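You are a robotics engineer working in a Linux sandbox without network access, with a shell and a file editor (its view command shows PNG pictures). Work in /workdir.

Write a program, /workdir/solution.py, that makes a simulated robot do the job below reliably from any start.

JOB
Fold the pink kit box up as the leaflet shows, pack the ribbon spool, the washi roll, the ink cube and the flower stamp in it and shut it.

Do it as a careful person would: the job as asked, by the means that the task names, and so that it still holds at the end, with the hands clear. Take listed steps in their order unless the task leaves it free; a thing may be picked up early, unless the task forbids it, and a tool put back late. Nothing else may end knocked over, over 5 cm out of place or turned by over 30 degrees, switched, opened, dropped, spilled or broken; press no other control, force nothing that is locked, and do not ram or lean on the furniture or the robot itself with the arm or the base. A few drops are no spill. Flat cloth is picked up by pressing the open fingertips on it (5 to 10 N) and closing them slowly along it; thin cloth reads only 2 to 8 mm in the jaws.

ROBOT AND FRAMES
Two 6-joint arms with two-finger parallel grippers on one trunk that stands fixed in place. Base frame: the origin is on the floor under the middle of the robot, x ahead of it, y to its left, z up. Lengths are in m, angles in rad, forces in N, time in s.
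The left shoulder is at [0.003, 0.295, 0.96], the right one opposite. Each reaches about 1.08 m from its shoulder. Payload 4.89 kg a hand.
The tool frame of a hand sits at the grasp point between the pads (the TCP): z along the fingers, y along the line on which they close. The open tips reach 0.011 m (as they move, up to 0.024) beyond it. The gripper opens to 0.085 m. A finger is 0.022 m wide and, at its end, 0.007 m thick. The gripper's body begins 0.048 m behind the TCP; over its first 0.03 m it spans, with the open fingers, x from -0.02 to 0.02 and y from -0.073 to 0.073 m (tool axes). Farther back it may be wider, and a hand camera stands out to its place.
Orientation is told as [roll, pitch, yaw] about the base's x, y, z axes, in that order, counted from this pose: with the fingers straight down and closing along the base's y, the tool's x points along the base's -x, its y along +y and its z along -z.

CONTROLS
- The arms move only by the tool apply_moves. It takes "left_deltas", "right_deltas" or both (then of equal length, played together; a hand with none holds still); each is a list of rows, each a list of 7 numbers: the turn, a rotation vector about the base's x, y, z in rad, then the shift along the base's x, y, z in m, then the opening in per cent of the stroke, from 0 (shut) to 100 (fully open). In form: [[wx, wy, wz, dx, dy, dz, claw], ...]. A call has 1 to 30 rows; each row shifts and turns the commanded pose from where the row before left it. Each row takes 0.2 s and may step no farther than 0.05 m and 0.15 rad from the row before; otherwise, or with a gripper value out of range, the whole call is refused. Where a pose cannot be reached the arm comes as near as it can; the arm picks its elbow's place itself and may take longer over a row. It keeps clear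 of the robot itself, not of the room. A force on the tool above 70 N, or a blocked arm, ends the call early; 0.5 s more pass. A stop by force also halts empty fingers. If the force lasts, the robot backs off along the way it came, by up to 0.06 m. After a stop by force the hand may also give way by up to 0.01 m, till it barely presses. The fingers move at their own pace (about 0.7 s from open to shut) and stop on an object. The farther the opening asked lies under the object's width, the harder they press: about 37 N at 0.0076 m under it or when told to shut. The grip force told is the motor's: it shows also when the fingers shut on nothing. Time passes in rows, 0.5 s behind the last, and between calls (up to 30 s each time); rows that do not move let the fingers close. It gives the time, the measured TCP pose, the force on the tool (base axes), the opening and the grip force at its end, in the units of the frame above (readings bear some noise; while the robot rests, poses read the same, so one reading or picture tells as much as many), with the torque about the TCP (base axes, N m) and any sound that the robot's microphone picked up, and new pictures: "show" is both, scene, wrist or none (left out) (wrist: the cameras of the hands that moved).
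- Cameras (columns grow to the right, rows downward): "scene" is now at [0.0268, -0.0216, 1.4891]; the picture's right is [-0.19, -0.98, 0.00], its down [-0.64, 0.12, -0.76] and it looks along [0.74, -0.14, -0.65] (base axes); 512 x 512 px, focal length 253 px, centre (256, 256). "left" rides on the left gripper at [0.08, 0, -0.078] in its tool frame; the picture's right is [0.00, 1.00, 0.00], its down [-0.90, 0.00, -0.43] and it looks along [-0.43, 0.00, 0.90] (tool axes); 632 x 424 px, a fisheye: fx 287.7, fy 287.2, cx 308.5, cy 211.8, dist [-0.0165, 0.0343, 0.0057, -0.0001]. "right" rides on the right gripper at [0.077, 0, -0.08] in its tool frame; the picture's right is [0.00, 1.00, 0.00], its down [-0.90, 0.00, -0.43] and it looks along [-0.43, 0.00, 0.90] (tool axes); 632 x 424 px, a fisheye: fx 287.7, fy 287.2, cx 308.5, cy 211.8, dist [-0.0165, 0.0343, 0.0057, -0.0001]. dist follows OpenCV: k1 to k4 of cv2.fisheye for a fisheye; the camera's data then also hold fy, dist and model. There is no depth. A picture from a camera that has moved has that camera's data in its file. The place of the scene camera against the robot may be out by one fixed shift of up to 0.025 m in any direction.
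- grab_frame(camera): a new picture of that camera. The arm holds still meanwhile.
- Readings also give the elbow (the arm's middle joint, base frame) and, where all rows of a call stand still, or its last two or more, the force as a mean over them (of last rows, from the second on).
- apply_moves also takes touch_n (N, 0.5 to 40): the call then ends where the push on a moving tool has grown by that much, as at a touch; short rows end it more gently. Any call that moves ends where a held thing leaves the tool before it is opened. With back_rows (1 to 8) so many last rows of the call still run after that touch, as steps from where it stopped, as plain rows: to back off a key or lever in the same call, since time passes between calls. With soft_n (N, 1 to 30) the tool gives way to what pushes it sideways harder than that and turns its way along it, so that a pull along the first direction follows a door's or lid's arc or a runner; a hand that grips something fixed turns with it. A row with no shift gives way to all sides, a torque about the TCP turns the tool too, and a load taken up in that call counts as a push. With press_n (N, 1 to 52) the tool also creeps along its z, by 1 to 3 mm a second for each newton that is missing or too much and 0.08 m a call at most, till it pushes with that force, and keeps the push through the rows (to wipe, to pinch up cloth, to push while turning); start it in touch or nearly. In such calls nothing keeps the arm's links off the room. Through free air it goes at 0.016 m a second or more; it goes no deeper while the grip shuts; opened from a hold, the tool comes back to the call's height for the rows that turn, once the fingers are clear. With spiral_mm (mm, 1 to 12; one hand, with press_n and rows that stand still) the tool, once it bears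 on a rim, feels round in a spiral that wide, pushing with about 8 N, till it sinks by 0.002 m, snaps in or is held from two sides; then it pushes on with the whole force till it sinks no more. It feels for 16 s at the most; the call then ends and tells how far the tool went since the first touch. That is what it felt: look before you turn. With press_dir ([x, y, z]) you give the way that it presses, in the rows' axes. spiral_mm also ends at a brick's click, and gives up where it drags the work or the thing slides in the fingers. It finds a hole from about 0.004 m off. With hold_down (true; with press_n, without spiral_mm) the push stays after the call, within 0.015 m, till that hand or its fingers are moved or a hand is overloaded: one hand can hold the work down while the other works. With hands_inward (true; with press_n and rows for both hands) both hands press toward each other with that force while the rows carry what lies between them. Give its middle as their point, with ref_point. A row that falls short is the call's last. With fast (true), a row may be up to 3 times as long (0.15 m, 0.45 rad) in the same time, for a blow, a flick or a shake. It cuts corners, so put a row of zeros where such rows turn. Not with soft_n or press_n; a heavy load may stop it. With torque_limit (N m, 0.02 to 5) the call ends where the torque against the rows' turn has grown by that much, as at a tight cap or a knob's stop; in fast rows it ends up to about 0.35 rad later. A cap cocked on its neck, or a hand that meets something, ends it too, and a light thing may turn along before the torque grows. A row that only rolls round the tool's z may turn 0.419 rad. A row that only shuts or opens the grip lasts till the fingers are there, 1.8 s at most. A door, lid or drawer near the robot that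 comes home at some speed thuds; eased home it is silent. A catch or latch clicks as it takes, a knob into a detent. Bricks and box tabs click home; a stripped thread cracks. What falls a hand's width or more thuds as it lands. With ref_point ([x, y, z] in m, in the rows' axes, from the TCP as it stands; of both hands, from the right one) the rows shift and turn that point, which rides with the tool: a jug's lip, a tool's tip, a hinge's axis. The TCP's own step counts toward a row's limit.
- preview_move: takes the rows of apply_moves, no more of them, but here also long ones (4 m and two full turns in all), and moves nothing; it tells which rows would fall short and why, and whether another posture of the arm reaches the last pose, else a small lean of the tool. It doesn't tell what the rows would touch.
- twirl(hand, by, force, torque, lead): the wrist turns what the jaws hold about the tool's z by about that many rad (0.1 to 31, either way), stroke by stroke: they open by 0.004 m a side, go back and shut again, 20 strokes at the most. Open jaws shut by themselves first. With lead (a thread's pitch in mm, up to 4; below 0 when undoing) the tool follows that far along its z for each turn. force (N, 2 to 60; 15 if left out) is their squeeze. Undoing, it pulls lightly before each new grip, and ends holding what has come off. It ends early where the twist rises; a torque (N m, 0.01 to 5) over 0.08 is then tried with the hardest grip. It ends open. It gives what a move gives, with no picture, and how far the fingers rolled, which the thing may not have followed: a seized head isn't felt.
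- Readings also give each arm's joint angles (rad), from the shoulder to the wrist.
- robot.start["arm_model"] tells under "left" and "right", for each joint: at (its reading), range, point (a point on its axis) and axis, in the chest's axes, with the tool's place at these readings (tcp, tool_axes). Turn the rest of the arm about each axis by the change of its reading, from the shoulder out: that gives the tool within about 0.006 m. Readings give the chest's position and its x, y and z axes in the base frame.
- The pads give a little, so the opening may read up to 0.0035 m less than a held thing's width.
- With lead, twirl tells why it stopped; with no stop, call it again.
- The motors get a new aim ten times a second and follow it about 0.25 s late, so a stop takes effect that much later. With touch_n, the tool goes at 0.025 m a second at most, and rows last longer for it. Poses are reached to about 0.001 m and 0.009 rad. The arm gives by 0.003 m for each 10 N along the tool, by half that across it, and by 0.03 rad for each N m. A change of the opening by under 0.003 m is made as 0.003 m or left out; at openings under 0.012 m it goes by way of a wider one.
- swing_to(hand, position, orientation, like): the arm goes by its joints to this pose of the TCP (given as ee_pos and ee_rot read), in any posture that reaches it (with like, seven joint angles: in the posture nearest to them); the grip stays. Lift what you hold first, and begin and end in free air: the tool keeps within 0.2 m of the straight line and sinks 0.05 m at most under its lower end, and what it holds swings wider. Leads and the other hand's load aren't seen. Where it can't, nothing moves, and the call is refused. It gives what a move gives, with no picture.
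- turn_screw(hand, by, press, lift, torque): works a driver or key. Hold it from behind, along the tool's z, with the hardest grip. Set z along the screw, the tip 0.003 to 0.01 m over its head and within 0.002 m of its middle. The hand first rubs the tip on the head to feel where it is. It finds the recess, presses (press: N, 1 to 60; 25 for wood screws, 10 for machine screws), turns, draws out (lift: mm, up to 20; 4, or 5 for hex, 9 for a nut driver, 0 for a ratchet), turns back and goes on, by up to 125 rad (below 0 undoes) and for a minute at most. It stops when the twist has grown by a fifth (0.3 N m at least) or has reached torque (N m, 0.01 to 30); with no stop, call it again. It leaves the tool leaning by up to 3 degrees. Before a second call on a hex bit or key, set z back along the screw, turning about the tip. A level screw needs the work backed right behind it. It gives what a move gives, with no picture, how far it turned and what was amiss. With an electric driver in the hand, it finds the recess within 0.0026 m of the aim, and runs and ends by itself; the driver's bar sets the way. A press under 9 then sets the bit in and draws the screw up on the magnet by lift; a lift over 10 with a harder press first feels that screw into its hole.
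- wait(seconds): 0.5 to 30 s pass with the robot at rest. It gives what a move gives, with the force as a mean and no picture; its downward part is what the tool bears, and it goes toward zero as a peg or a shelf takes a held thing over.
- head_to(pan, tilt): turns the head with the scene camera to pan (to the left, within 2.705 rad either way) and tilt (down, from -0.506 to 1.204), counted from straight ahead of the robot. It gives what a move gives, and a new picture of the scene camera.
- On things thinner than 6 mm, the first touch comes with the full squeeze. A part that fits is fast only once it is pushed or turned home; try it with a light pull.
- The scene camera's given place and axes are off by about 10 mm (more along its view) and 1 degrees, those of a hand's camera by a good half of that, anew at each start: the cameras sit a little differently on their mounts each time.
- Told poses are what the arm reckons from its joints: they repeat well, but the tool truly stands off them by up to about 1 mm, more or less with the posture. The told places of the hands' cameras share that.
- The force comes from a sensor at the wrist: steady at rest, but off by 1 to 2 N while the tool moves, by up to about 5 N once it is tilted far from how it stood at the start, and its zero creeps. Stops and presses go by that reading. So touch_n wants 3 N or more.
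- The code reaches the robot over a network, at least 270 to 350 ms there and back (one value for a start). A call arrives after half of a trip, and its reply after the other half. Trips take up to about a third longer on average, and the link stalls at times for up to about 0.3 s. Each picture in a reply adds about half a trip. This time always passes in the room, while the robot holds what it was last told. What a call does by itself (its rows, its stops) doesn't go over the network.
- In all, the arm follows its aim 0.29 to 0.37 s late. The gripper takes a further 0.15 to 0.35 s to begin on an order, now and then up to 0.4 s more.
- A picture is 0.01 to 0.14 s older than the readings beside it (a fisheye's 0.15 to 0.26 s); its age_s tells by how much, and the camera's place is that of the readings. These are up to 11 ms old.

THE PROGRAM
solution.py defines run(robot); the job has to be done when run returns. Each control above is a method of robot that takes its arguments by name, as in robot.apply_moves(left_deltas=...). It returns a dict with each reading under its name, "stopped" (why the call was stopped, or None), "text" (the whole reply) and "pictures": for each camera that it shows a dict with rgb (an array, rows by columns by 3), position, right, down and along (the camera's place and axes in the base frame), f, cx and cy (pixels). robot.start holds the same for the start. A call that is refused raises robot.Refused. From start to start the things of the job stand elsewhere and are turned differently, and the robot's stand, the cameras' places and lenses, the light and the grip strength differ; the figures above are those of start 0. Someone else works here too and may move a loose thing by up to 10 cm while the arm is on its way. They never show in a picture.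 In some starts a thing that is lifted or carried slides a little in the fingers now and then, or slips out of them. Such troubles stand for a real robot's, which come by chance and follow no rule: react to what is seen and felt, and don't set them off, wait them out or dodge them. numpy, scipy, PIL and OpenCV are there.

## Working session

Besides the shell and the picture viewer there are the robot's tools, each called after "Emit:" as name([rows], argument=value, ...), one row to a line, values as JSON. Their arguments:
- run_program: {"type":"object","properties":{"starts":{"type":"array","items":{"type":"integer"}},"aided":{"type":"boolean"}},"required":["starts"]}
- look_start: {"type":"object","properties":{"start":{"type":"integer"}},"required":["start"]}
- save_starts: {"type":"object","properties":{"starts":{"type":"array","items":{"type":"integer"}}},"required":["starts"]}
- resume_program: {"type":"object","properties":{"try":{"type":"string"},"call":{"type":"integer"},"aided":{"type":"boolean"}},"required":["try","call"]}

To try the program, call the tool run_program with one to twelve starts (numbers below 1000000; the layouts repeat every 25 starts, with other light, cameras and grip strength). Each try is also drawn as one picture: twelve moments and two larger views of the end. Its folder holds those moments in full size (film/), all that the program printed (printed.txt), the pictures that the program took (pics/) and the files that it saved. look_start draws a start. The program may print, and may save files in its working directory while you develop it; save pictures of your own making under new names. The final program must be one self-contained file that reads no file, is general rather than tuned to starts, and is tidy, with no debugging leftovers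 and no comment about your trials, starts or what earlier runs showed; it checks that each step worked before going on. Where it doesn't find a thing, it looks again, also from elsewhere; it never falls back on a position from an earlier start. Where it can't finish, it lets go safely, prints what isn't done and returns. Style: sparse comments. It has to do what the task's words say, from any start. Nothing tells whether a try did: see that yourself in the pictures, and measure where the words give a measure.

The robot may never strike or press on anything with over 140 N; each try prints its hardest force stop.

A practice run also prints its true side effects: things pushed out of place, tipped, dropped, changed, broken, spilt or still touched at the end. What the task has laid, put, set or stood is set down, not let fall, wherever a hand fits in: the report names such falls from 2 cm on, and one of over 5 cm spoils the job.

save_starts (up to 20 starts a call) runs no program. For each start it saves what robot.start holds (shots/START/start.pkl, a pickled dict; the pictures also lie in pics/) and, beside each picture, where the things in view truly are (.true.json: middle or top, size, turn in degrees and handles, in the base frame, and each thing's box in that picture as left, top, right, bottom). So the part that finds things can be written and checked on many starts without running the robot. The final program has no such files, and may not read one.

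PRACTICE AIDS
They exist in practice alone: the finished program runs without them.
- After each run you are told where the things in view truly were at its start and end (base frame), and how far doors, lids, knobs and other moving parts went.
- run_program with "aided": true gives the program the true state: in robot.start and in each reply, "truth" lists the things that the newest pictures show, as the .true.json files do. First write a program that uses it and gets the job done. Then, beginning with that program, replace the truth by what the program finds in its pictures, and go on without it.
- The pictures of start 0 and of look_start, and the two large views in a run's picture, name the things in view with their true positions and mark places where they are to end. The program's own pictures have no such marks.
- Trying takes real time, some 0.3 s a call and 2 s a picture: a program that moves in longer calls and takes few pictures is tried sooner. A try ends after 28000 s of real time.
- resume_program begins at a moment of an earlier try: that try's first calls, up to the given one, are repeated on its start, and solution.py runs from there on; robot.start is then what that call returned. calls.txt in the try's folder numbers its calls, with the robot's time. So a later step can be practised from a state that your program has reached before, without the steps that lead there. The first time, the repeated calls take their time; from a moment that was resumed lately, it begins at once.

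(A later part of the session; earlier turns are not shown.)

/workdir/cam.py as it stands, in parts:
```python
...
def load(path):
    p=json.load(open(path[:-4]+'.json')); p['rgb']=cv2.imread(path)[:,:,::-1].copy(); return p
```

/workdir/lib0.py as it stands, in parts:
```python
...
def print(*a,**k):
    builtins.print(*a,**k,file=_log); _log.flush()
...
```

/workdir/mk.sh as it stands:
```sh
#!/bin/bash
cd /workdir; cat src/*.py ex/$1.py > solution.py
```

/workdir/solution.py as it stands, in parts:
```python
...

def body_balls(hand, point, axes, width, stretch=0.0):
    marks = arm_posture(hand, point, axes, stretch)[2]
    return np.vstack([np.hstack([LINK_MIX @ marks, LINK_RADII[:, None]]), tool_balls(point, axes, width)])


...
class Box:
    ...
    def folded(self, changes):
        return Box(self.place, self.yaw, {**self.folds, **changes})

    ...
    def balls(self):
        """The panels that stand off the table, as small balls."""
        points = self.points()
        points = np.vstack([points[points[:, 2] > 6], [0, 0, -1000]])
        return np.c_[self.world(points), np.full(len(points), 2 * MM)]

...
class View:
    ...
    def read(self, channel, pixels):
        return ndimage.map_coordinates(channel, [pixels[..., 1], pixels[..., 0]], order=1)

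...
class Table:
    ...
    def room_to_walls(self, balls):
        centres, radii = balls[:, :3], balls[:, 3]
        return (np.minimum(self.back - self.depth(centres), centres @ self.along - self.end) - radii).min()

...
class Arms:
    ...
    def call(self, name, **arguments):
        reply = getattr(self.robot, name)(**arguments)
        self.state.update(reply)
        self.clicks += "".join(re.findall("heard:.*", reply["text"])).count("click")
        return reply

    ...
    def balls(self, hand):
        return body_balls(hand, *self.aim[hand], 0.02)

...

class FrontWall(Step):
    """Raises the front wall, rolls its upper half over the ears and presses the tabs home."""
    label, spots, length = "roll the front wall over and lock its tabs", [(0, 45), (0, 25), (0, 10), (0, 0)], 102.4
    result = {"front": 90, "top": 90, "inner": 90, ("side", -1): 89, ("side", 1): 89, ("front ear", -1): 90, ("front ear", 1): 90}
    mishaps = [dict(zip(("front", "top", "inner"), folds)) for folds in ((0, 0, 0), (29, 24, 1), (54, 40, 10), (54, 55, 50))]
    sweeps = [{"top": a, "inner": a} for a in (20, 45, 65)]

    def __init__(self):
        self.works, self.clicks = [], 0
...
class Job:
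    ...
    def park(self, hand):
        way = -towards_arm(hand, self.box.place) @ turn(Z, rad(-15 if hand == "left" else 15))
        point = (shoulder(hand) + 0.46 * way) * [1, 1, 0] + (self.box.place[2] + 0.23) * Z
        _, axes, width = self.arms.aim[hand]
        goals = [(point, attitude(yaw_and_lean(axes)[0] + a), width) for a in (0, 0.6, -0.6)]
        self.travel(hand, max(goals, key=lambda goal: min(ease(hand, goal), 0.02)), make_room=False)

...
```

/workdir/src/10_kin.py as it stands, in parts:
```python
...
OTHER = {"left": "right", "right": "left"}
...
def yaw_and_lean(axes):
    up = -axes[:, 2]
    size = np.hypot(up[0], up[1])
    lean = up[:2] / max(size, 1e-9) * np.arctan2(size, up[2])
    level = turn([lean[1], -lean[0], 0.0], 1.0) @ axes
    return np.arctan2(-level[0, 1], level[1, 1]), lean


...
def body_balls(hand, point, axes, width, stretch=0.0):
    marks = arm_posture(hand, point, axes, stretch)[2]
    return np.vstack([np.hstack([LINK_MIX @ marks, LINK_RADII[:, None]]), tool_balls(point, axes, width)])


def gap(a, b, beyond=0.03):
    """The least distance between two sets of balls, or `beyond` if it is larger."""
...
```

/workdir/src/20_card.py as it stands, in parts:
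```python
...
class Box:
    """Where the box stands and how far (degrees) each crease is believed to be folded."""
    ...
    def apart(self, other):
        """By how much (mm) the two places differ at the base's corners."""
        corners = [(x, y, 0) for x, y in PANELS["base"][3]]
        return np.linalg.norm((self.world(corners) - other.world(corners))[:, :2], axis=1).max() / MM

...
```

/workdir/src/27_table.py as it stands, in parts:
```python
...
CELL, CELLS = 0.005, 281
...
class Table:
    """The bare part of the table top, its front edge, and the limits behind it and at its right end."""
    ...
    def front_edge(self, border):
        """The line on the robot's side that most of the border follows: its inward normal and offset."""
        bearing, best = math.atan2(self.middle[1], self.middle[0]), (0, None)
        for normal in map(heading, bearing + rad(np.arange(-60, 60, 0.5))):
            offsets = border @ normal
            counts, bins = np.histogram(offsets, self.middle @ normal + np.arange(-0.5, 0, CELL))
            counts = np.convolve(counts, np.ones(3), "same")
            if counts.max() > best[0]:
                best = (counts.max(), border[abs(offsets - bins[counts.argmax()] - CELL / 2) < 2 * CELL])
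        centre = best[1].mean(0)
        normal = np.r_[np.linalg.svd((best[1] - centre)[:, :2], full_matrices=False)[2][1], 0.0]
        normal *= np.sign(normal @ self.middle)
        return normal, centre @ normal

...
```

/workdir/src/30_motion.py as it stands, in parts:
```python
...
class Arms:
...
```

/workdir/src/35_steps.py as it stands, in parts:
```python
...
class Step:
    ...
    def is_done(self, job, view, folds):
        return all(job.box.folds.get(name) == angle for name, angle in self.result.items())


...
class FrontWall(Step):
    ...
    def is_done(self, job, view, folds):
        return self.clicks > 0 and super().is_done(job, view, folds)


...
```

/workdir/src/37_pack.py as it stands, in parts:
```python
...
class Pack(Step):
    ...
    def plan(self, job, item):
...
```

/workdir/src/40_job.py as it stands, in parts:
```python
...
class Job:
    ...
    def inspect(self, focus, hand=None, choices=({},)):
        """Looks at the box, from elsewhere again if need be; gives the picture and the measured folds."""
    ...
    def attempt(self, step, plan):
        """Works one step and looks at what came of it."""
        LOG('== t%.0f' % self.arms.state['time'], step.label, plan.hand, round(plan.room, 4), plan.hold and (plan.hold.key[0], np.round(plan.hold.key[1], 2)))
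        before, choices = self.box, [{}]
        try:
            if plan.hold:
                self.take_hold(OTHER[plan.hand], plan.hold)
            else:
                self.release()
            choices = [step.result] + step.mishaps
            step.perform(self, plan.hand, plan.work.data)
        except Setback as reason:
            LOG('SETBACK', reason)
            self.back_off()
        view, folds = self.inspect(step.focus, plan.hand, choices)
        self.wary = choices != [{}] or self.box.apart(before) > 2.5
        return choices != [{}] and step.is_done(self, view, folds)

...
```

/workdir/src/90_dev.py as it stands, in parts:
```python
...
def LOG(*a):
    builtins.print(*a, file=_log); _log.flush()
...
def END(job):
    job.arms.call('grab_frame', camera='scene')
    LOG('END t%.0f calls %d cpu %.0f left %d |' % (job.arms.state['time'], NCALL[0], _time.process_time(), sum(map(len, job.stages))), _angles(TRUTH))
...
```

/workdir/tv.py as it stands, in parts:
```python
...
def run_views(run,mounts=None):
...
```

```bash
cd /workdir && cat src/90_dev.py fake.py tv.py lg.sh; ls src ex runs | head -120
```

```text
import os, re, builtins, traceback, pickle, time as _time
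np.set_printoptions(suppress=True, linewidth=200)
_m = re.search(r'start(\d+)', os.getcwd()); START = int(_m.group(1)) if _m else -1
_log = open('log.txt', 'w')
def LOG(*a):
    builtins.print(*a, file=_log); _log.flush()
TRUTH = {}; NCALL = [0]; FIT = {}; NPIC = [0]
_SHORT = {'left side': 'Ls', 'right side': 'Rs', 'left front ear': 'Lfe', 'right front ear': 'Rfe', 'left back ear': 'Lbe', 'right back ear': 'Rbe', 'front wall': 'fr', 'wall top': 'top', 'inner wall': 'in', 'back wall': 'bk', 'lid': 'lid', 'lid flap': 'flap', 'left lid wing': 'Lw', 'right lid wing': 'Rw'}
def _truth(r):
    t = r.get('truth') or []
    t = t['things'] if isinstance(t, dict) else t
    return {x['name']: x for x in t}
_call = Arms.call
def _logged(self, name, **k):
    r = _call(self, name, **k); NCALL[0] += 1
    self.fresh = _truth(r) if r.get('pictures') else {}
    TRUTH.update(self.fresh)
    if r.get('stopped') and 'as much as was asked' not in r['stopped']: LOG('   #%d STOP' % NCALL[0], r['stopped'][:120])
    for l in r.get('text', '').split('\n'):
        if re.search('sound|heard|click|thud|short|clear of', l): LOG('   #%d TXT' % NCALL[0], l[:150])
    return r
Arms.call = _logged
AIDED = [False]; PICS = True
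def _angles(fr): return ' '.join('%s=%.0f' % (_SHORT.get(k[13:], k[13:]), v['now']) for k, v in sorted(fr.items()) if k.startswith('pink kit') and abs(v.get('now', 0)) > 0.5)
def REP(job, hand, tag, pic=False):
    a = job.arms; b = job.box; m = a.measured(hand); d = ''
    if pic and PICS and AIDED[0]:
        a.call('grab_frame', camera=hand); fr = a.fresh; B = fr.get('pink kit box'); d = _angles(fr)
        if B: d += ' box %s %.0f t%s' % (b.local(B['centre']).round(0), np.degrees(wrap(rad(B['yaw']) - b.yaw)), B.get('tilt'))
    LOG('  #%d t%.0f %s %s tcp%s e%s F%s w%.1f/%.0f |' % (NCALL[0], a.state['time'], hand[0], tag, b.local(m[0]).round(), ((m[0] - a.aim[hand][0]) @ b.axes / MM).round(1), (a.force(hand) @ b.axes).round(1), a.opening(hand), a.state[hand + '_finger_force']), d)
def _name(k): return k if isinstance(k, str) else 'LR'[k[1] > 0] + ''.join(w[0] for w in k[0].split())
def SEEN(job, tag, box, *more):
    fr = getattr(job.arms, 'fresh', {}); B = fr.get('pink kit box') or (TRUTH.get('pink kit box') if 'survey' in tag else None); d = ''
    if B: d = 'err%s %.1f z%.1f' % (-box.local(B['centre'])[:2].round(1), np.degrees(wrap(box.yaw - rad(B['yaw']))), (box.place[2] - 0.74) / MM)
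    LOG('  #%d %s' % (NCALL[0], tag), box.place[:2].round(3), round(np.degrees(wrap(box.yaw)), 1), d, *more, 'n%d' % FIT.get('n', 0),
        *([] if 'confirm' in tag else ['fit', ' '.join('%s=%.0f' % (_name(k), v) for k, v in box.folds.items() if v), '| true', _angles(fr)]))
def ITEM(job, item, score):
    t = getattr(job.arms, 'fresh', {}).get(item.good.name); d = ''
    if t: d = 'err%s %.0f tilt%s' % (((item.top - t['centre'])[:2] / MM).round(1), (np.degrees(item.yaw) - t['yaw'] + 45) % 90 - 45, t.get('tilt'))
    LOG('   #%d item' % NCALL[0], item.good.name[:5], round(float(score), 2), job.box.local(item.top).round(), d)
def CHECKPOINT(job):
    st = dict(box=job.box.__dict__, mounts=job.mounts, table=job.table.__dict__, holder=job.holder, hold=job.hold and tuple(job.hold), aim=job.arms.aim, wary=job.wary,
              items=[(i.top, i.yaw) for i in job.items], left=[[(s.label, list(s.result)) for s in g] for g in job.stages], truth=TRUTH,
              packed=[job.items.index(i) for g in job.stages for s in g for i in getattr(s, 'packed', [])])
    pickle.dump(st, open('ck_%03d.pkl' % NCALL[0], 'wb')); LOG('CK', NCALL[0])
def RESTORE(job, path):
    st = pickle.load(open(path, 'rb')); NCALL[0] = int(path[-7:-4]); TRUTH.update(st['truth'])
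    job.box = Box([0, 0, 0], 0); job.box.__dict__.update(st['box']); job.mounts.update(st['mounts'])
    job.table = Table.__new__(Table); job.table.__dict__.update(st['table'])
    job.holder, job.hold, job.wary = st['holder'], st['hold'] and Hold(*st['hold']), st['wary']; job.arms.aim = st['aim']
    job.items = [Item(g, *i) for g, i in zip(GOODS, st['items'])]
    left = [x for g in st['left'] for x in g]
    job.stages = [g for g in ([s for s in g if (s.label, list(s.result)) in left] for g in job.stages) if g]
    for g in job.stages:
        for s in g:
            if isinstance(s, Pack): s.packed = [job.items[i] for i in st['packed']]
def END(job):
    job.arms.call('grab_frame', camera='scene')
    LOG('END t%.0f calls %d cpu %.0f left %d |' % (job.arms.state['time'], NCALL[0], _time.process_time(), sum(map(len, job.stages))), _angles(TRUTH))
_run = run; RESUME = {}
def run(robot):
    TRUTH.update(_truth(robot.start)); AIDED[0] = bool(TRUTH)
    if START in RESUME: Job.survey = lambda job: RESTORE(job, '/workdir/runs/%s_start%d/ck_%03d.pkl' % (RESUME[START][0], START, RESUME[START][1]))
    try: _run(robot)
    except Exception: LOG(traceback.format_exc())
"""Kinematic stand-in for the robot: checks that a plan runs through."""
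import sys,os,pickle,json,numpy as np
from scipy.spatial.transform import Rotation
class Fake:
    class Refused(Exception): pass
    def __init__(s,n,G):
        s.G=G; s.start=pickle.load(open(f'/workdir/shots/{n%25}/start.pkl','rb'))
        T={}
        for c in ('scene','left','right'):
            for t in json.load(open(f'/workdir/shots/{n%25}/pics/000_{c}.true.json'))['things']: T[t['name']]=t
        s.start['truth']=list(T.values()); s.st=dict(s.start); s.st['pictures']={}; s.st['text']=''
    def apply_moves(s,left_deltas=None,right_deltas=None,show='none',**k):
        s.st['stopped']=None
        for h,rows in (('left',left_deltas),('right',right_deltas)):
            if not rows: continue
            p=np.array(s.st[h+'_ee_pos']); R=Rotation.from_euler('xyz',s.st[h+'_ee_rot'])
            assert len(rows)<=30
            for r in rows:
                assert np.linalg.norm(r[:3])<=.15 and np.linalg.norm(r[3:6])<=.05,r
                p=p+r[3:6]; R=Rotation.from_rotvec(r[:3])*R
                if s.G['ease'](h,(p,R.as_matrix()@s.G['DOWN']))<-0.0045: s.G['LOG']('   FAKE unreachable',h,p.round(3))
            if 'touch_n' in k: p=p+[0,0,0.004]; s.st['stopped']='touch'
            if 'press_n' in k: p=p-[0,0,0.005]
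            s.st[h+'_wrist_force']=[0,0,k.get('press_n',0)]
            s.st[h+'_ee_pos']=list(p); s.st[h+'_ee_rot']=list(R.as_euler('xyz')); s.st[h+'_gripper_width']=rows[-1][6]*0.00085
            n=len(rows)
        s.st['time']+=n*0.2+0.9
        return dict(s.st)
    def wait(s,seconds): s.st['time']+=seconds; return dict(s.st)
    def grab_frame(s,camera): return dict(s.st,pictures={camera:s.start['pictures'][camera]})
if __name__=='__main__':
    for n in map(int,sys.argv[1:]):
        d=f'/tmp/fake_start{n}'; os.makedirs(d,exist_ok=True); os.chdir(d)
        G={}; exec(compile(open('/workdir/solution.py').read(),'solution.py','exec'),G)
        G['run'](Fake(n,G))
import numpy as np,pickle,json,time,sys,cam,glob
G={'FIT':{}}
for f in ('10_kin','20_card','25_vision','27_table','28_goods'): exec(compile(open(f'src/{f}.py').read(),f,'exec'),G)
globals().update(G)
def truth(n):
    T={}
    for c in ('scene','left','right'):
        for t in json.load(open(f'shots/{n}/pics/000_{c}.true.json'))['things']: T[t['name']]=t
    return T
def draw(view,box,reach=3):
    im=np.ascontiguousarray(view.picture['rgb'][:,:,::-1]); im=cv2.resize(im,None,fx=2,fy=2,interpolation=cv2.INTER_CUBIC)
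    for p in outline(view,box)[2]: cv2.circle(im,tuple(np.round((p+.25)*2*8).astype(int)),8,(255,0,0),-1,shift=3)
    for p in edges(view,box,reach)[2]: cv2.circle(im,tuple(np.round((p+.25)*2*8).astype(int)),8,(0,255,0),-1,shift=3)
    return im
def run_views(run,mounts=None):
    m=mounts if mounts is not None else {k:np.zeros(6) for k in MOUNT_PLAY}
    out=[]
    for f in sorted(glob.glob(f'runs/{run}/pics/*.png')):
        b=f.split('/')[-1][:-4]
        if b.startswith('000'): continue
        p=cam.load(f); p['position']=np.array(p['position'])
        v=View(b[4:],p,m); v.tag=b; out.append(v)
    return out
def true_box(n):
    T=truth(n%25)['pink kit box']; return Box(T['centre'][:2]+[0.74],rad(T['yaw']))

CEN={'left side':(-105.6,0),'right side':(105.6,0),'front wall':(0,-90.7),'wall top':(0,-118.2),'inner wall':(0,-145.5),'back wall':(0,90.7),'lid':(0,176.2),'lid flap':(0,257.5),
'left front ear':(-105.6,-92.5),'right front ear':(105.6,-92.5),'left back ear':(-105.6,89),'right back ear':(105.6,89),'left lid wing':(-95,178),'right lid wing':(95,178)}
def true_fine(n):
    T=truth(n%25); P=[(0,0)];Q=[T['pink kit box']['centre'][:2]]
    for k,t in T.items():
        if k[13:] in CEN and 'pivot' in t: P.append(CEN[k[13:]]); Q.append(t['centre'][:2])
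    P=np.array(P)*MM;Q=np.array(Q); p=P-P.mean(0);q=Q-Q.mean(0)
    yaw=np.arctan2(np.sum(p[:,0]*q[:,1]-p[:,1]*q[:,0]),np.sum(p*q))
    return Box([*(Q.mean(0)-turn(Z,yaw)[:2,:2]@P.mean(0)),0.74],yaw)
#!/bin/bash
# lg.sh run from-pattern [to-pattern] [sed-expr]
awk "/$2/{f=1} f; f&&/${3:-@@@}/{exit}" /workdir/runs/$1/log.txt | grep -v 'STOP stopped in row.*as much' | sed -E "${4:-s/@@@//}; s/ +/ /g; s/\[ /[/g; s/\. / /g; s/\.\]/]/g" | cut -c1-190
ex:
e1.py
e2.py
e3.py
e4.py
e5.py
f1.py
f2.py
f3.py
f4.py
f5.py
f6.py
none.py
s1.py

runs:
003_start10
004_start10
005_start10
006_start10
006_start12
006_start20
006_start9
007_start10
007_start12
007_start20
007_start9
008_start1
008_start26
009_start1
009_start26
010_start10
010_start12
010_start37
011_start12
011_start16
011_start9
012_start12
012_start9
013_start12
013_start16
013_start9
014_start12
014_start37
014_start9
015_start37
016_start37
017_start37
018_start112
018_start12
018_start137
018_start37
018_start62
018_start87
019_start12
020_start12
021_start12
022_start12
022_start37
022_start62
022_start87
023_start62
024_start100
024_start101
024_start104
024_start107
024_start108
024_start109
024_start113
024_start114
024_start115
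024_start119
024_start121
024_start123

src:
10_kin.py
20_card.py
25_vision.py
27_table.py
28_goods.py
30_motion.py
35_steps.py
37_pack.py
40_job.py
90_dev.py
```

```bash
cd /workdir && sed -n 145,182p src/40_job.py; ls runs/024_start100 runs/024_start100/pics /tmp/cal*.pkl; cat cam.py; cat runs/024_start100/log.txt | head -30
```

```text
        self.feel_level(hands[1])
        self.park(hands[1])
        views.append(self.picture("scene"))
        self.box, _ = fit_box(views, self.box, (8, 4, 3), calibrate=True)
        self.table = Table(views, self.box)
        SEEN(self, 'survey', self.box, round(self.table.front, 3), round(self.table.back, 3), round(self.table.end, 3))
        self.items = []
        for good in GOODS:
            near = self.box.place + (TRAY_FLOOR + good.height * MM) * Z
            sightings = [spot_good(view, good, near, 0.6, self.table.spans) for view in views]
            self.items.append(Item(good, max(sightings, key=lambda sighting: sighting[0])[1]))

    def locate(self, view, choices):
        """Takes the box's place, and the likeliest choice of folds, from a picture; gives the measured folds."""
        box = self.box
        for search in (False, True):
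            if search:
                yaws = self.box.yaw + rad(range(-60, 61, 3))
                box = max((search_box(view, self.box.folded(choice), yaws, 0.15) for choice in choices), key=lambda found: found[0])[1]
            for _ in range(2):
                believed = self.box.folded(likeliest_folds(view, self.box.moved(box.place, box.yaw), choices))
                box, doubt = fit_box([view], believed.moved(box.place, box.yaw))
            SEEN(self, 'locate %s' % view.name, box, 'doubt %.1f discord %.2f' % (doubt, discord(view, box)), FIT['faults'])
            if doubt < 1.5 and discord(view, box) < 0.15:
                self.box = believed.moved(box.place, box.yaw)
                return box.folds

    def inspect(self, focus, hand=None, choices=({},)):
        """Looks at the box, from elsewhere again if need be; gives the picture and the measured folds."""
        for distance, yaw in ((0.28, None), (0.33, self.box.yaw), (0.33, self.box.yaw + np.pi / 2), (0.4, None)):
            view = self.look(self.box.world(focus), hand, distance, yaw)
            folds = self.locate(view, list(choices))
            if folds is not None:
                return view, folds
            self.release()
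            self.park(OTHER[view.name])
            hand = None
        raise Failed("the box cannot be made out in the pictures")
/tmp/cal100.pkl
/tmp/cal101.pkl
/tmp/cal104.pkl
/tmp/cal107.pkl
/tmp/cal108.pkl
/tmp/cal109.pkl
/tmp/cal113.pkl
/tmp/cal114.pkl
/tmp/cal115.pkl
/tmp/cal119.pkl
/tmp/cal121.pkl
/tmp/cal123.pkl

runs/024_start100:
calls.txt
film
film.png
log.txt
pics
printed.txt
solution.py
views.pkl

runs/024_start100/pics:
000_left.json
000_left.png
000_right.json
000_right.png
000_scene.json
000_scene.png
001_scene.json
001_scene.png
005_left.json
005_left.png
008_left.json
008_left.png
011_left.json
011_left.png
013_left.json
013_left.png
017_right.json
017_right.png
020_right.json
020_right.png
022_right.json
022_right.png
025_right.json
025_right.png
029_scene.json
029_scene.png
031_right.json
031_right.png
034_right.json
034_right.png
import numpy as np, cv2, json, pickle
def rays(p,uv):
    uv=np.atleast_2d(np.asarray(uv,float))
    if p.get('model')=='fisheye':
        K=np.array([[p['f'],0,p['cx']],[0,p['fy'],p['cy']],[0,0,1]])
        n=cv2.fisheye.undistortPoints(uv[None],K,np.array(p['dist'],float))[0]
    else: n=(uv-[p['cx'],p['cy']])/p['f']
    return n[:,:1]*np.array(p['right'])+n[:,1:]*np.array(p['down'])+np.array(p['along'])
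def onplane(p,uv,z):
    r=rays(p,uv); o=np.array(p['position']); return o+r*((z-o[2])/r[:,2:])
def project(p,P):
    d=np.asarray(P,float)-np.array(p['position'])
    x,y,z=d@np.array(p['right']),d@np.array(p['down']),d@np.array(p['along'])
    if p.get('model')=='fisheye':
        r=np.hypot(x,y)+1e-12; t=np.arctan2(r,z); k=p['dist']
        td=t*(1+k[0]*t**2+k[1]*t**4+k[2]*t**6+k[3]*t**8)
        return np.stack([p['cx']+p['f']*td*x/r,p['cy']+p['fy']*td*y/r],-1)
    return np.stack([p['cx']+p['f']*x/z,p['cy']+p['f']*y/z],-1)
def load(path):
    p=json.load(open(path[:-4]+'.json')); p['rgb']=cv2.imread(path)[:,:,::-1].copy(); return p
left -90 0.13962634015954636 (array([ 0.805, -0.034,  0.983]), (np.float64(-2.4520351201673525), array([-0., -0.])))
left 0 0.15 (array([ 0.823, -0.029,  0.898]), (np.float64(-0.5321729429735899), array([-0.12925598,  0.07611105])))
left 90 0.13962634015954636 (array([ 0.818, -0.011,  0.983]), (np.float64(1.3876892342201725), array([-0., -0.])))
left 180 0.13962634015954636 (array([ 0.803, -0.009,  0.954]), (np.float64(2.260353860217337), array([-0., -0.])))
right -90 0.0 (array([ 0.822, -0.037,  0.983]), (np.float64(-1.088862893319984), array([-0., -0.])))
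right 0 0.0 (array([ 0.844, -0.01 ,  0.895]), (np.float64(0.48193343347491263), array([-0., -0.])))
right 90 0.0 (array([ 0.809, -0.012,  0.983]), (np.float64(2.052729760269809), array([-0., -0.])))
right 180 0.13962634015954636 (array([ 0.796, -0.027,  0.954]), (np.float64(-3.008725070513747), array([-0., -0.])))
t 55.8
t 62.1
```

```bash
cd /workdir && cp fake.py old/fake_v1.py && cat > fake.py <<'EOF'
"""Kinematic stand-in for the robot: checks that a plan runs through."""
import sys,os,pickle,json,glob,types,numpy as np
sys.path.insert(0,'/workdir'); import cam
from scipy.spatial.transform import Rotation
def truth(n):
    T={}
    for c in ('scene','left','right'):
        for t in json.load(open(f'/workdir/shots/{n%25}/pics/000_{c}.true.json'))['things']: T[t['name']]=t
    return T
class Fake:
    class Refused(Exception): pass
    def __init__(s,n,G):
        s.G=G; s.start=pickle.load(open(f'/workdir/shots/{n%25}/start.pkl','rb'))
        s.st=dict(s.start); s.st['pictures']={}; s.st['text']=''
    def apply_moves(s,left_deltas=None,right_deltas=None,show='none',**k):
        s.st['stopped']=None; G=s.G; job=s.job
        s.st['text']='heard: click'*(sys._getframe(4).f_code.co_qualname.startswith('FrontWall'))
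        for h,rows in (('left',left_deltas),('right',right_deltas)):
            if not rows: continue
            p=np.array(s.st[h+'_ee_pos']); R=Rotation.from_euler('xyz',s.st[h+'_ee_rot'])
            assert len(rows)<=30
            for r in rows:
                assert np.linalg.norm(r[:3])<=.15 and np.linalg.norm(r[3:6])<=.05,r
                p=p+r[3:6]; R=Rotation.from_rotvec(r[:3])*R
                pose=(p,R.as_matrix()@G['DOWN'],r[6]*.85)
                if G['ease'](h,pose)<-0.0045: G['LOG']('   FAKE unreachable',h,p.round(3)); continue
                o=G['OTHER'][h]; b=G['body_balls'](h,*pose,0.02)
                g=G['gap'](b,job.arms.balls(o))
                if g<-0.002: G['LOG']('   FAKE arms touch %.3f'%g,h,p.round(3))
                if job.table.room_to_walls(b)<-0.005: G['LOG']('   FAKE wall %.3f'%job.table.room_to_walls(b),h,p.round(3))
            if 'touch_n' in k and (k['touch_n']<5): p=p+[0,0,0.004]; s.st['stopped']='as much as was asked'
            if 'press_n' in k: p=p-[0,0,0.005]
            s.st[h+'_wrist_force']=[0,0,k.get('press_n',0)]
            w=rows[-1][6]*0.00085; grip=0.02<w<0.04 and 'Pack' in sys._getframe(3).f_code.co_qualname or len(job.arms.load[h])
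            s.st[h+'_ee_pos']=list(p); s.st[h+'_ee_rot']=list(R.as_euler('xyz')); s.st[h+'_gripper_width']=w+0.004*bool(grip); s.st[h+'_finger_force']=30*bool(grip)
            n=len(rows)
        s.st['time']+=n*0.2+0.9
        return dict(s.st)
    def wait(s,seconds): s.st['time']+=seconds; return dict(s.st)
    def grab_frame(s,camera): s.st['time']+=0.6; return dict(s.st,pictures={})
def patch(G,robot,n):
    Job=G['Job']
    def survey(job):
        robot.job=job
        d,m=pickle.load(open(f'/tmp/cal{n}.pkl','rb')); job.box=G['Box'](d['place'][:2].tolist()+[0.74],d['yaw']); job.mounts.update(m)
        views=[]
        for f in sorted(glob.glob(f'/workdir/runs/024_start{n}/pics/*.png')):
            b=f.split('/')[-1][:-4]
            if b[:3] in('000','001'): continue
            p=cam.load(f); p['position']=np.array(p['position']); views.append(G['View'](b[4:],p,job.mounts))
        job.table=G['Table'](views[:9],job.box); T=truth(n)
        job.items=[G['Item'](g,T[g.name]['centre'][:2]+[0.744+g.height/1000],np.radians(T[g.name]['yaw'])) for g in G['GOODS']]
        for h in G['HANDS']: job.park(h)
    def picture(job,c): job.arms.call('grab_frame',camera=c); return types.SimpleNamespace(name=c)
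    def locate(job,view,choices): job.box=job.box.folded(choices[0]); return job.box.folds
    def sight(job,view,item,span):
        real=next(i for i in job.items if i.good is item.good)
        if np.linalg.norm((real.top-item.top)[:2])>span: return False
        item.top,item.yaw=real.top.copy(),real.yaw; return True
    Job.survey,Job.picture,Job.locate,Job.sight,Job.confirm=survey,picture,locate,sight,lambda job,h:None
    G['REP']=lambda *a:None; G['CHECKPOINT']=lambda job:G['LOG']('   cpu %.1f'%G['_time'].process_time())
if __name__=='__main__':
    for n in map(int,sys.argv[1:]):
        d=f'/tmp/fake_start{n}'; os.makedirs(d,exist_ok=True); os.chdir(d)
        G={}; exec(compile(open('/workdir/solution.py').read(),'solution.py','exec'),G)
        r=Fake(n,G); patch(G,r,n); G['run'](r)
EOF
./mk.sh none; time python3 fake.py 100; cat /tmp/fake_start100/log.txt | head -80
```

```text
Stopped: it went wrong time and again. Not done: roll the front wall over and lock its tabs; fold a wing of the lid; fold a wing of the lid; fold the lid's flap; lift the lid off the table; raise the back wall; pack the goods; tuck the flap in and shut the lid.
   cpu 3.2
== t4 stand a side up left 0.0098 ((0, -50, 2.8), array([4.71, 0.55, 3.14]))
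   cpu 5.5
== t46 stand a side up right 0.0102 ((0, 50, 2.8), array([2.09, 0.55, 0.7 ]))
   cpu 6.3
== t92 turn a front ear in right 0.015 ((0, 150, 2.8), array([2.09, 0.3 , 0.  ]))
   cpu 7.1
== t125 turn a front ear in right 0.0171 ((0, 150, 2.8), array([2.09, 0.3 , 0.  ]))
   cpu 7.6
== t149 turn a back ear in left 0.015 ((0, -140, 2.8), array([0. , 0.3, 0. ]))
   cpu 8.3
haul 588 goals 1 trials 9 of 9 ('left', array([ 0.723, -0.001,  0.74 ]), -25, 15)
   cpu 21.6
== t200 turn a back ear in left 0.015 ((0, -140, 2.8), array([0. , 0.3, 0. ]))
   cpu 21.9
== t232 roll the front wall over and lock its tabs right 0.0032 ((0, 25, 2.8), array([2.09, 0.55, 0.7 ]))
   cpu 22.6
== t298 roll the front wall over and lock its tabs right 0.0082 ((0, 25, 2.8), array([2.09, 0.55, 0.7 ]))
   cpu 22.9
== t328 roll the front wall over and lock its tabs right 0.0082 ((0, 25, 2.8), array([2.09, 0.55, 0.7 ]))
   cpu 23.3
== t357 roll the front wall over and lock its tabs right 0.0082 ((0, 25, 2.8), array([2.09, 0.55, 0.7 ]))
   cpu 23.6
== t386 roll the front wall over and lock its tabs right 0.0082 ((0, 25, 2.8), array([2.09, 0.55, 0.7 ]))
   cpu 24.0
Traceback (most recent call last):
  File "solution.py", line 1661, in run
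    job.work()
    ~~~~~~~~^^
  File "solution.py", line 1635, in work
    raise Failed("it went wrong time and again")
Failed: it went wrong time and again

END t424 calls 167 cpu 24 left 8 | 
real	0m25.909s
user	0m23.981s
sys	0m0.655s
```

```bash
cd /workdir && python3 - <<'EOF'
s=open('fake.py').read()
s=s.replace("sys._getframe(4).f_code.co_qualname.startswith('FrontWall')","within('FrontWall')").replace("'Pack' in sys._getframe(3).f_code.co_qualname","within('Pack.pick')")
s=s.replace("class Fake:","""def within(name):
    f=sys._getframe()
    while f:
        if f.f_code.co_qualname.startswith(name): return True
        f=f.f_back
    return False
class Fake:""")
open('fake.py','w').write(s)
EOF
cat > fakeall.sh <<'EOF'
#!/bin/bash
cd /workdir; export OMP_NUM_THREADS=1 OPENBLAS_NUM_THREADS=1
echo ${@:-100 101 104 107 108 109 113 114 115 119 121 123} | xargs -n1 -P2 python3 fake.py
for n in ${@:-100 101 104 107 108 109 113 114 115 119 121 123}; do echo "--- $n"; grep -E "haul|FAKE|SETBACK|END|Error|Failed" /tmp/fake_start$n/log.txt | cut -c1-150 | awk '{k=$1 $2} k!=p||$1!="FAKE"{print} {p=k}' | head -14; done
EOF
chmod +x fakeall.sh; time ./fakeall.sh
```

```text
Stopped: the hands cannot get at the box. Not done: stand a side up; stand a side up; turn a front ear in; turn a front ear in; turn a back ear in; turn a back ear in; roll the front wall over and lock its tabs; fold a wing of the lid; fold a wing of the lid; fold the lid's flap; lift the lid off the table; raise the back wall; pack the goods; tuck the flap in and shut the lid.
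Stopped: it went wrong time and again. Not done: pack the goods; tuck the flap in and shut the lid.
Stopped: it went wrong time and again. Not done: pack the goods; tuck the flap in and shut the lid.
Stopped: it went wrong time and again. Not done: pack the goods; tuck the flap in and shut the lid.
Stopped: it went wrong time and again. Not done: pack the goods; tuck the flap in and shut the lid.
Stopped: it went wrong time and again. Not done: pack the goods; tuck the flap in and shut the lid.
Stopped: it went wrong time and again. Not done: pack the goods; tuck the flap in and shut the lid.
Stopped: it went wrong time and again. Not done: pack the goods; tuck the flap in and shut the lid.
Stopped: it went wrong time and again. Not done: pack the goods; tuck the flap in and shut the lid.
Stopped: it went wrong time and again. Not done: pack the goods; tuck the flap in and shut the lid.
Stopped: it went wrong time and again. Not done: pack the goods; tuck the flap in and shut the lid.
--- 100
haul 588 goals 1 trials 9 of 9 ('left', array([ 0.723, -0.001,  0.74 ]), -25, 15)
    raise Failed("it went wrong time and again")
Failed: it went wrong time and again
END t891 calls 393 cpu 34 left 2 | 
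--- 101
SETBACK no free way for the right hand
   FAKE unreachable right [ 0.82  -0.148  0.827]
SETBACK outer no free way for the right hand
   FAKE unreachable right [ 0.832 -0.153  0.847]
TypeError: 'NoneType' object is not subscriptable
--- 104
   FAKE wall -0.474 right [ 0.589 -0.13   0.996]
haul 0 goals 0 trials 0 of 14 None
    raise Failed("the hands cannot get at the box")
Failed: the hands cannot get at the box
   FAKE wall -0.540 right [ 0.458 -0.189  0.97 ]
END t8 calls 5 cpu 3 left 14 | 
--- 107
haul 430 goals 81 trials 3 of 8 ('left', array([0.532, 0.421, 0.74 ]), -110, -133)
haul 766 goals 48 trials 5 of 5 ('left', array([0.638, 0.315, 0.74 ]), 33, 143)
    raise Failed("it went wrong time and again")
Failed: it went wrong time and again
END t895 calls 393 cpu 51 left 2 | 
--- 108
haul 295 goals 3 trials 13 of 13 ('left', array([0.674, 0.009, 0.74 ]), -156, 13)
    raise Failed("it went wrong time and again")
Failed: it went wrong time and again
END t852 calls 382 cpu 38 left 2 | 
--- 109
    raise Failed("it went wrong time and again")
Failed: it went wrong time and again
END t824 calls 373 cpu 31 left 2 | 
--- 113
haul 740 goals 2 trials 9 of 9 ('left', array([ 0.744, -0.015,  0.74 ]), -168, -32)
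    raise Failed("it went wrong time and again")
Failed: it went wrong time and again
END t867 calls 383 cpu 34 left 2 | 
--- 114
haul 405 goals 1 trials 13 of 13 ('left', array([ 0.743, -0.004,  0.74 ]), -13, -16)
    raise Failed("it went wrong time and again")
Failed: it went wrong time and again
END t862 calls 382 cpu 37 left 2 | 
--- 115
haul 701 goals 1 trials 8 of 8 ('left', array([0.695, 0.004, 0.74 ]), -168, 85)
    raise Failed("it went wrong time and again")
Failed: it went wrong time and again
END t908 calls 396 cpu 38 left 2 | 
--- 119
haul 819 goals 1 trials 5 of 5 ('left', array([ 0.723, -0.004,  0.74 ]), -1, 27)
    raise Failed("it went wrong time and again")
Failed: it went wrong time and again
END t857 calls 382 cpu 34 left 2 | 
--- 121
haul 423 goals 1 trials 9 of 9 ('left', array([ 0.675, -0.007,  0.74 ]), -25, 35)
    raise Failed("it went wrong time and again")
Failed: it went wrong time and again
END t897 calls 391 cpu 38 left 2 | 
--- 123
haul 703 goals 1 trials 13 of 13 ('left', array([ 0.745, -0.012,  0.74 ]), -13, -43)
    raise Failed("it went wrong time and again")
Failed: it went wrong time and again
END t849 calls 381 cpu 33 left 2 | 
real	3m47.699s
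user	6m13.826s
sys	0m4.773s
```

```bash
cd /workdir && grep -A12 -m1 "pack the" /tmp/fake_start100/log.txt; echo; grep -v cpu /tmp/fake_start101/log.txt | cut -c1-170 | tail -40; cat /tmp/fake_start104/log.txt | head; ls runs/024_start104/pics | grep png
```

```text
== t505 pack the goods left 0.02 None
pack ribbon spool right 0.52 0.0 [-25. -22.  23.]
   cpu 24.7
== t544 pack the goods left 0.02 None
pack ribbon spool left 4.19 0.0 [-25. -22.  23.]
   cpu 25.3
== t568 pack the goods left 0.02 None
pack ribbon spool left 4.71 0.0 [-25. -22.  23.]
   cpu 26.0
== t592 pack the goods left 0.02 None
pack ribbon spool left 2.09 0.0 [-25. -22.  23.]
   cpu 26.7
== t620 pack the goods left 0.02 None

         ~~~~~~~~~~~~^^^^^^^^^^^^
  File "solution.py", line 1623, in attempt
    view, folds = self.inspect(step.focus, plan.hand, choices)
                  ~~~~~~~~~~~~^^^^^^^^^^^^^^^^^^^^^^^^^^^^^^^^
  File "solution.py", line 1397, in inspect
    view = self.look(self.box.world(focus), hand, distance, yaw)
  File "solution.py", line 1324, in look
    self.travel(hand, pose)
    ~~~~~~~~~~~^^^^^^^^^^^^
  File "solution.py", line 1268, in travel
    return self.travel(hand, goal, False)
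           ~~~~~~~~~~~^^^^^^^^^^^^^^^^^^^
  File "solution.py", line 1270, in travel
    raise Setback(f"no free way for the {hand} hand")
Setback: no free way for the right hand

During handling of the above exception, another exception occurred:

Traceback (most recent call last):
  File "solution.py", line 1735, in run
    try: _run(robot)
         ~~~~^^^^^^^
  File "solution.py", line 1661, in run
    job.work()
    ~~~~~~~~^^
  File "solution.py", line 1646, in work
    self.inspect(40 * Y)
    ~~~~~~~~~~~~^^^^^^^^
  File "solution.py", line 1397, in inspect
    view = self.look(self.box.world(focus), hand, distance, yaw)
  File "solution.py", line 1324, in look
    self.travel(hand, pose)
    ~~~~~~~~~~~^^^^^^^^^^^^
  File "solution.py", line 1265, in travel
    way = self.arms.route(hand, goal, self.clearance(), self.box.place[2], 0.025 if make_room else 0.0)
  File "solution.py", line 695, in route
    roll = arm_posture(hand, *goal[:2])[0][5] - arm_posture(hand, *start[:2], 0.02)[0][5]
                                                ~~~~~~~~~~~~~~~~~~~~~~~~~~~~~~~~~~~^^^
TypeError: 'NoneType' object is not subscriptable

   FAKE wall -0.474 right [ 0.589 -0.13   0.996]
   FAKE wall -0.491 right [ 0.556 -0.145  0.99 ]
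   FAKE wall -0.507 right [ 0.523 -0.159  0.983]
   FAKE wall -0.524 right [ 0.49  -0.174  0.976]
   FAKE wall -0.540 right [ 0.458 -0.189  0.97 ]
   FAKE wall -0.540 right [ 0.458 -0.189  0.97 ]
   cpu 2.3
haul 0 goals 0 trials 0 of 14 None
Traceback (most recent call last):
  File "solution.py", line 1661, in run
000_left.png
000_right.png
000_scene.png
001_scene.png
005_left.png
007_left.png
010_left.png
012_left.png
016_right.png
019_right.png
021_right.png
024_right.png
028_scene.png
```

```bash
cd /workdir && cat > /tmp/t2.py <<'EOF'
exec(open('tv.py').read())
ims=[]
for n in (104,107,101):
    d,m=pickle.load(open(f'/tmp/cal{n}.pkl','rb')); box=Box(d['place'][:2].tolist()+[0.74],d['yaw'])
    views=[v for v in run_views(f'024_start{n}',m) if v.tag[:3]!='001'][:9]
    t=Table(views,box); print(n,t.inward,t.front,t.back,t.end,t.along, box.place@t.along)
    im=np.dstack([FIT['top']*200,FIT['share']*200,FIT['share']*200]).astype(np.uint8)[::-1,::-1]
    ims.append(np.hstack([cv2.resize(im,(512,512)),views[-1].picture['rgb'][:,:,::-1]]))
cv2.imwrite('v.png',cv2.resize(np.vstack(ims),None,fx=.75,fy=.75))
EOF
python3 /tmp/t2.py; grep -v cpu /tmp/fake_start101/log.txt | cut -c1-170 | head -12
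```

```text
104 [ 0.96828143 -0.24986209  0.        ] 0.18264297856288692 0.8437368836325683 0.0526537386879527 [ 0.24986209  0.96828143 -0.        ] 0.4596094559924728
107 [ 0.70351576  0.71067965 -0.        ] 0.577916504960182 0.42317389727848154 -0.7457905976802409 [-0.71067965  0.70351576  0.        ] -0.1718799000869813
101 [ 9.99999933e-01 -3.65913022e-04 -0.00000000e+00] 0.5811381388712301 0.4172711105065574 -0.6875621257064168 [ 3.65913022e-04  9.99999933e-01 -0.00000000e+00] -0.1475788731050444
== t5 stand a side up left 0.0102 ((0, 50, 2.8), array([ 1.05,  0.55, -0.7 ]))
== t44 stand a side up right 0.0084 ((0, 50, 2.8), array([2.62, 0.55, 0.7 ]))
SETBACK no free way for the right hand
   FAKE unreachable right [ 0.82  -0.148  0.827]
   FAKE unreachable right [ 0.826 -0.151  0.837]
   FAKE unreachable right [ 0.832 -0.153  0.847]
SETBACK outer no free way for the right hand
   FAKE unreachable right [ 0.832 -0.153  0.847]
   FAKE unreachable right [ 0.832 -0.153  0.847]
   FAKE unreachable right [ 0.832 -0.153  0.847]
   FAKE unreachable right [ 0.838 -0.155  0.858]
   FAKE unreachable right [ 0.844 -0.158  0.868]
```

View /workdir/v.png

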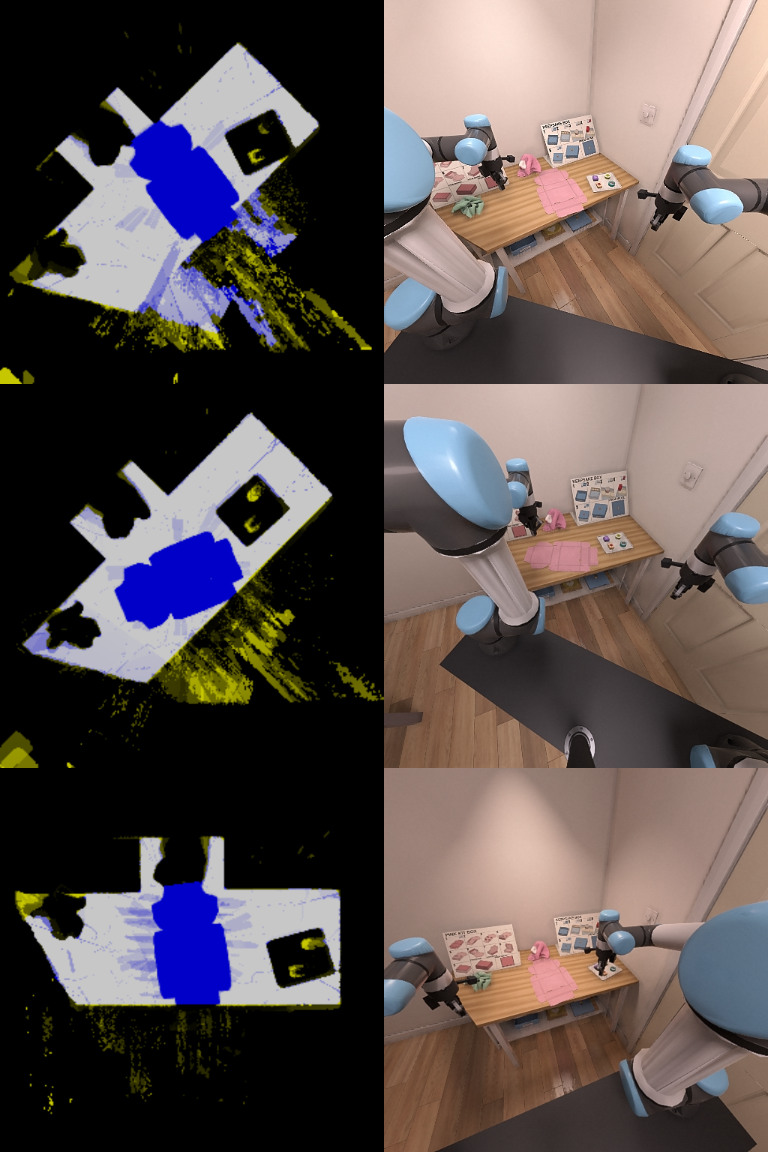

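```bash
cd /workdir && python3 - <<'EOF'
import re
s=open('src/27_table.py').read()
s=s.replace("np.arange(-0.5, 0, CELL)","np.arange(-0.33, 0, CELL)")
open('src/27_table.py','w').write(s)
s=open('src/40_job.py').read()
s=s.replace("""        before, choices = self.box, [{}]
""","""        before, begun = self.box, False
""").replace("""            choices = [step.result] + step.mishaps
            step.perform""","""            begun = True
            step.perform""").replace("""self.inspect(step.focus, plan.hand, choices)
        self.wary = choices != [{}] or self.box.apart(before) > 2.5
        return choices != [{}] and step.is_done(self, view, folds)""","""self.inspect(step.focus, plan.hand, [step.result] + step.mishaps if begun else [{}])
        self.wary = begun or self.box.apart(before) > 2.5
        return begun and step.is_done(self, view, folds)""")
open('src/40_job.py','w').write(s)
EOF
cat > ex/dbg.py <<'EOF'
_route=Arms.route
def route(self,hand,goal,clearance,floor,margin):
    w=_route(self,hand,goal,clearance,floor,margin)
    if w is None:
        LOG('ROUTE FAIL',hand,self.aim[hand][0].round(3),yaw_and_lean(self.aim[hand][1]),'->',goal[0].round(3),yaw_and_lean(goal[1]),margin,'gap',gap(body_balls(hand,*goal),self.balls(OTHER[hand])), 'other',self.aim[OTHER[hand]][0].round(3))
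    return w
Arms.route=route
EOF
./mk.sh dbg; python3 fake.py 101;  grep -v cpu /tmp/fake_start101/log.txt | cut -c1-270 | head -8
```

```text
== t5 stand a side up left 0.0102 ((0, 50, 2.8), array([ 1.05,  0.55, -0.7 ]))
== t44 stand a side up right 0.0084 ((0, 50, 2.8), array([2.62, 0.55, 0.7 ]))
ROUTE FAIL left [ 0.722 -0.107  0.93 ] (np.float64(0.13786364776428955), array([-0.23071817,  0.19175277])) -> [ 0.795 -0.136  0.82 ] (np.float64(1.8831928997586194), array([0.20693219, 0.50958715])) 0.025 gap -0.0508246858608217 other [ 0.803 -0.141  0.796]
ROUTE FAIL right [ 0.803 -0.141  0.796] (np.float64(-1.083866828631741), array([ 0.50958715, -0.20693219])) -> [ 0.517 -0.366  0.97 ] (np.float64(-1.083866828631741), array([-0., -0.])) 0.0 gap 0.03 other [ 0.722 -0.107  0.93 ]
SETBACK no free way for the right hand
   FAKE unreachable right [ 0.82  -0.148  0.827]
   FAKE unreachable right [ 0.826 -0.151  0.837]
   FAKE unreachable right [ 0.832 -0.153  0.847]
```

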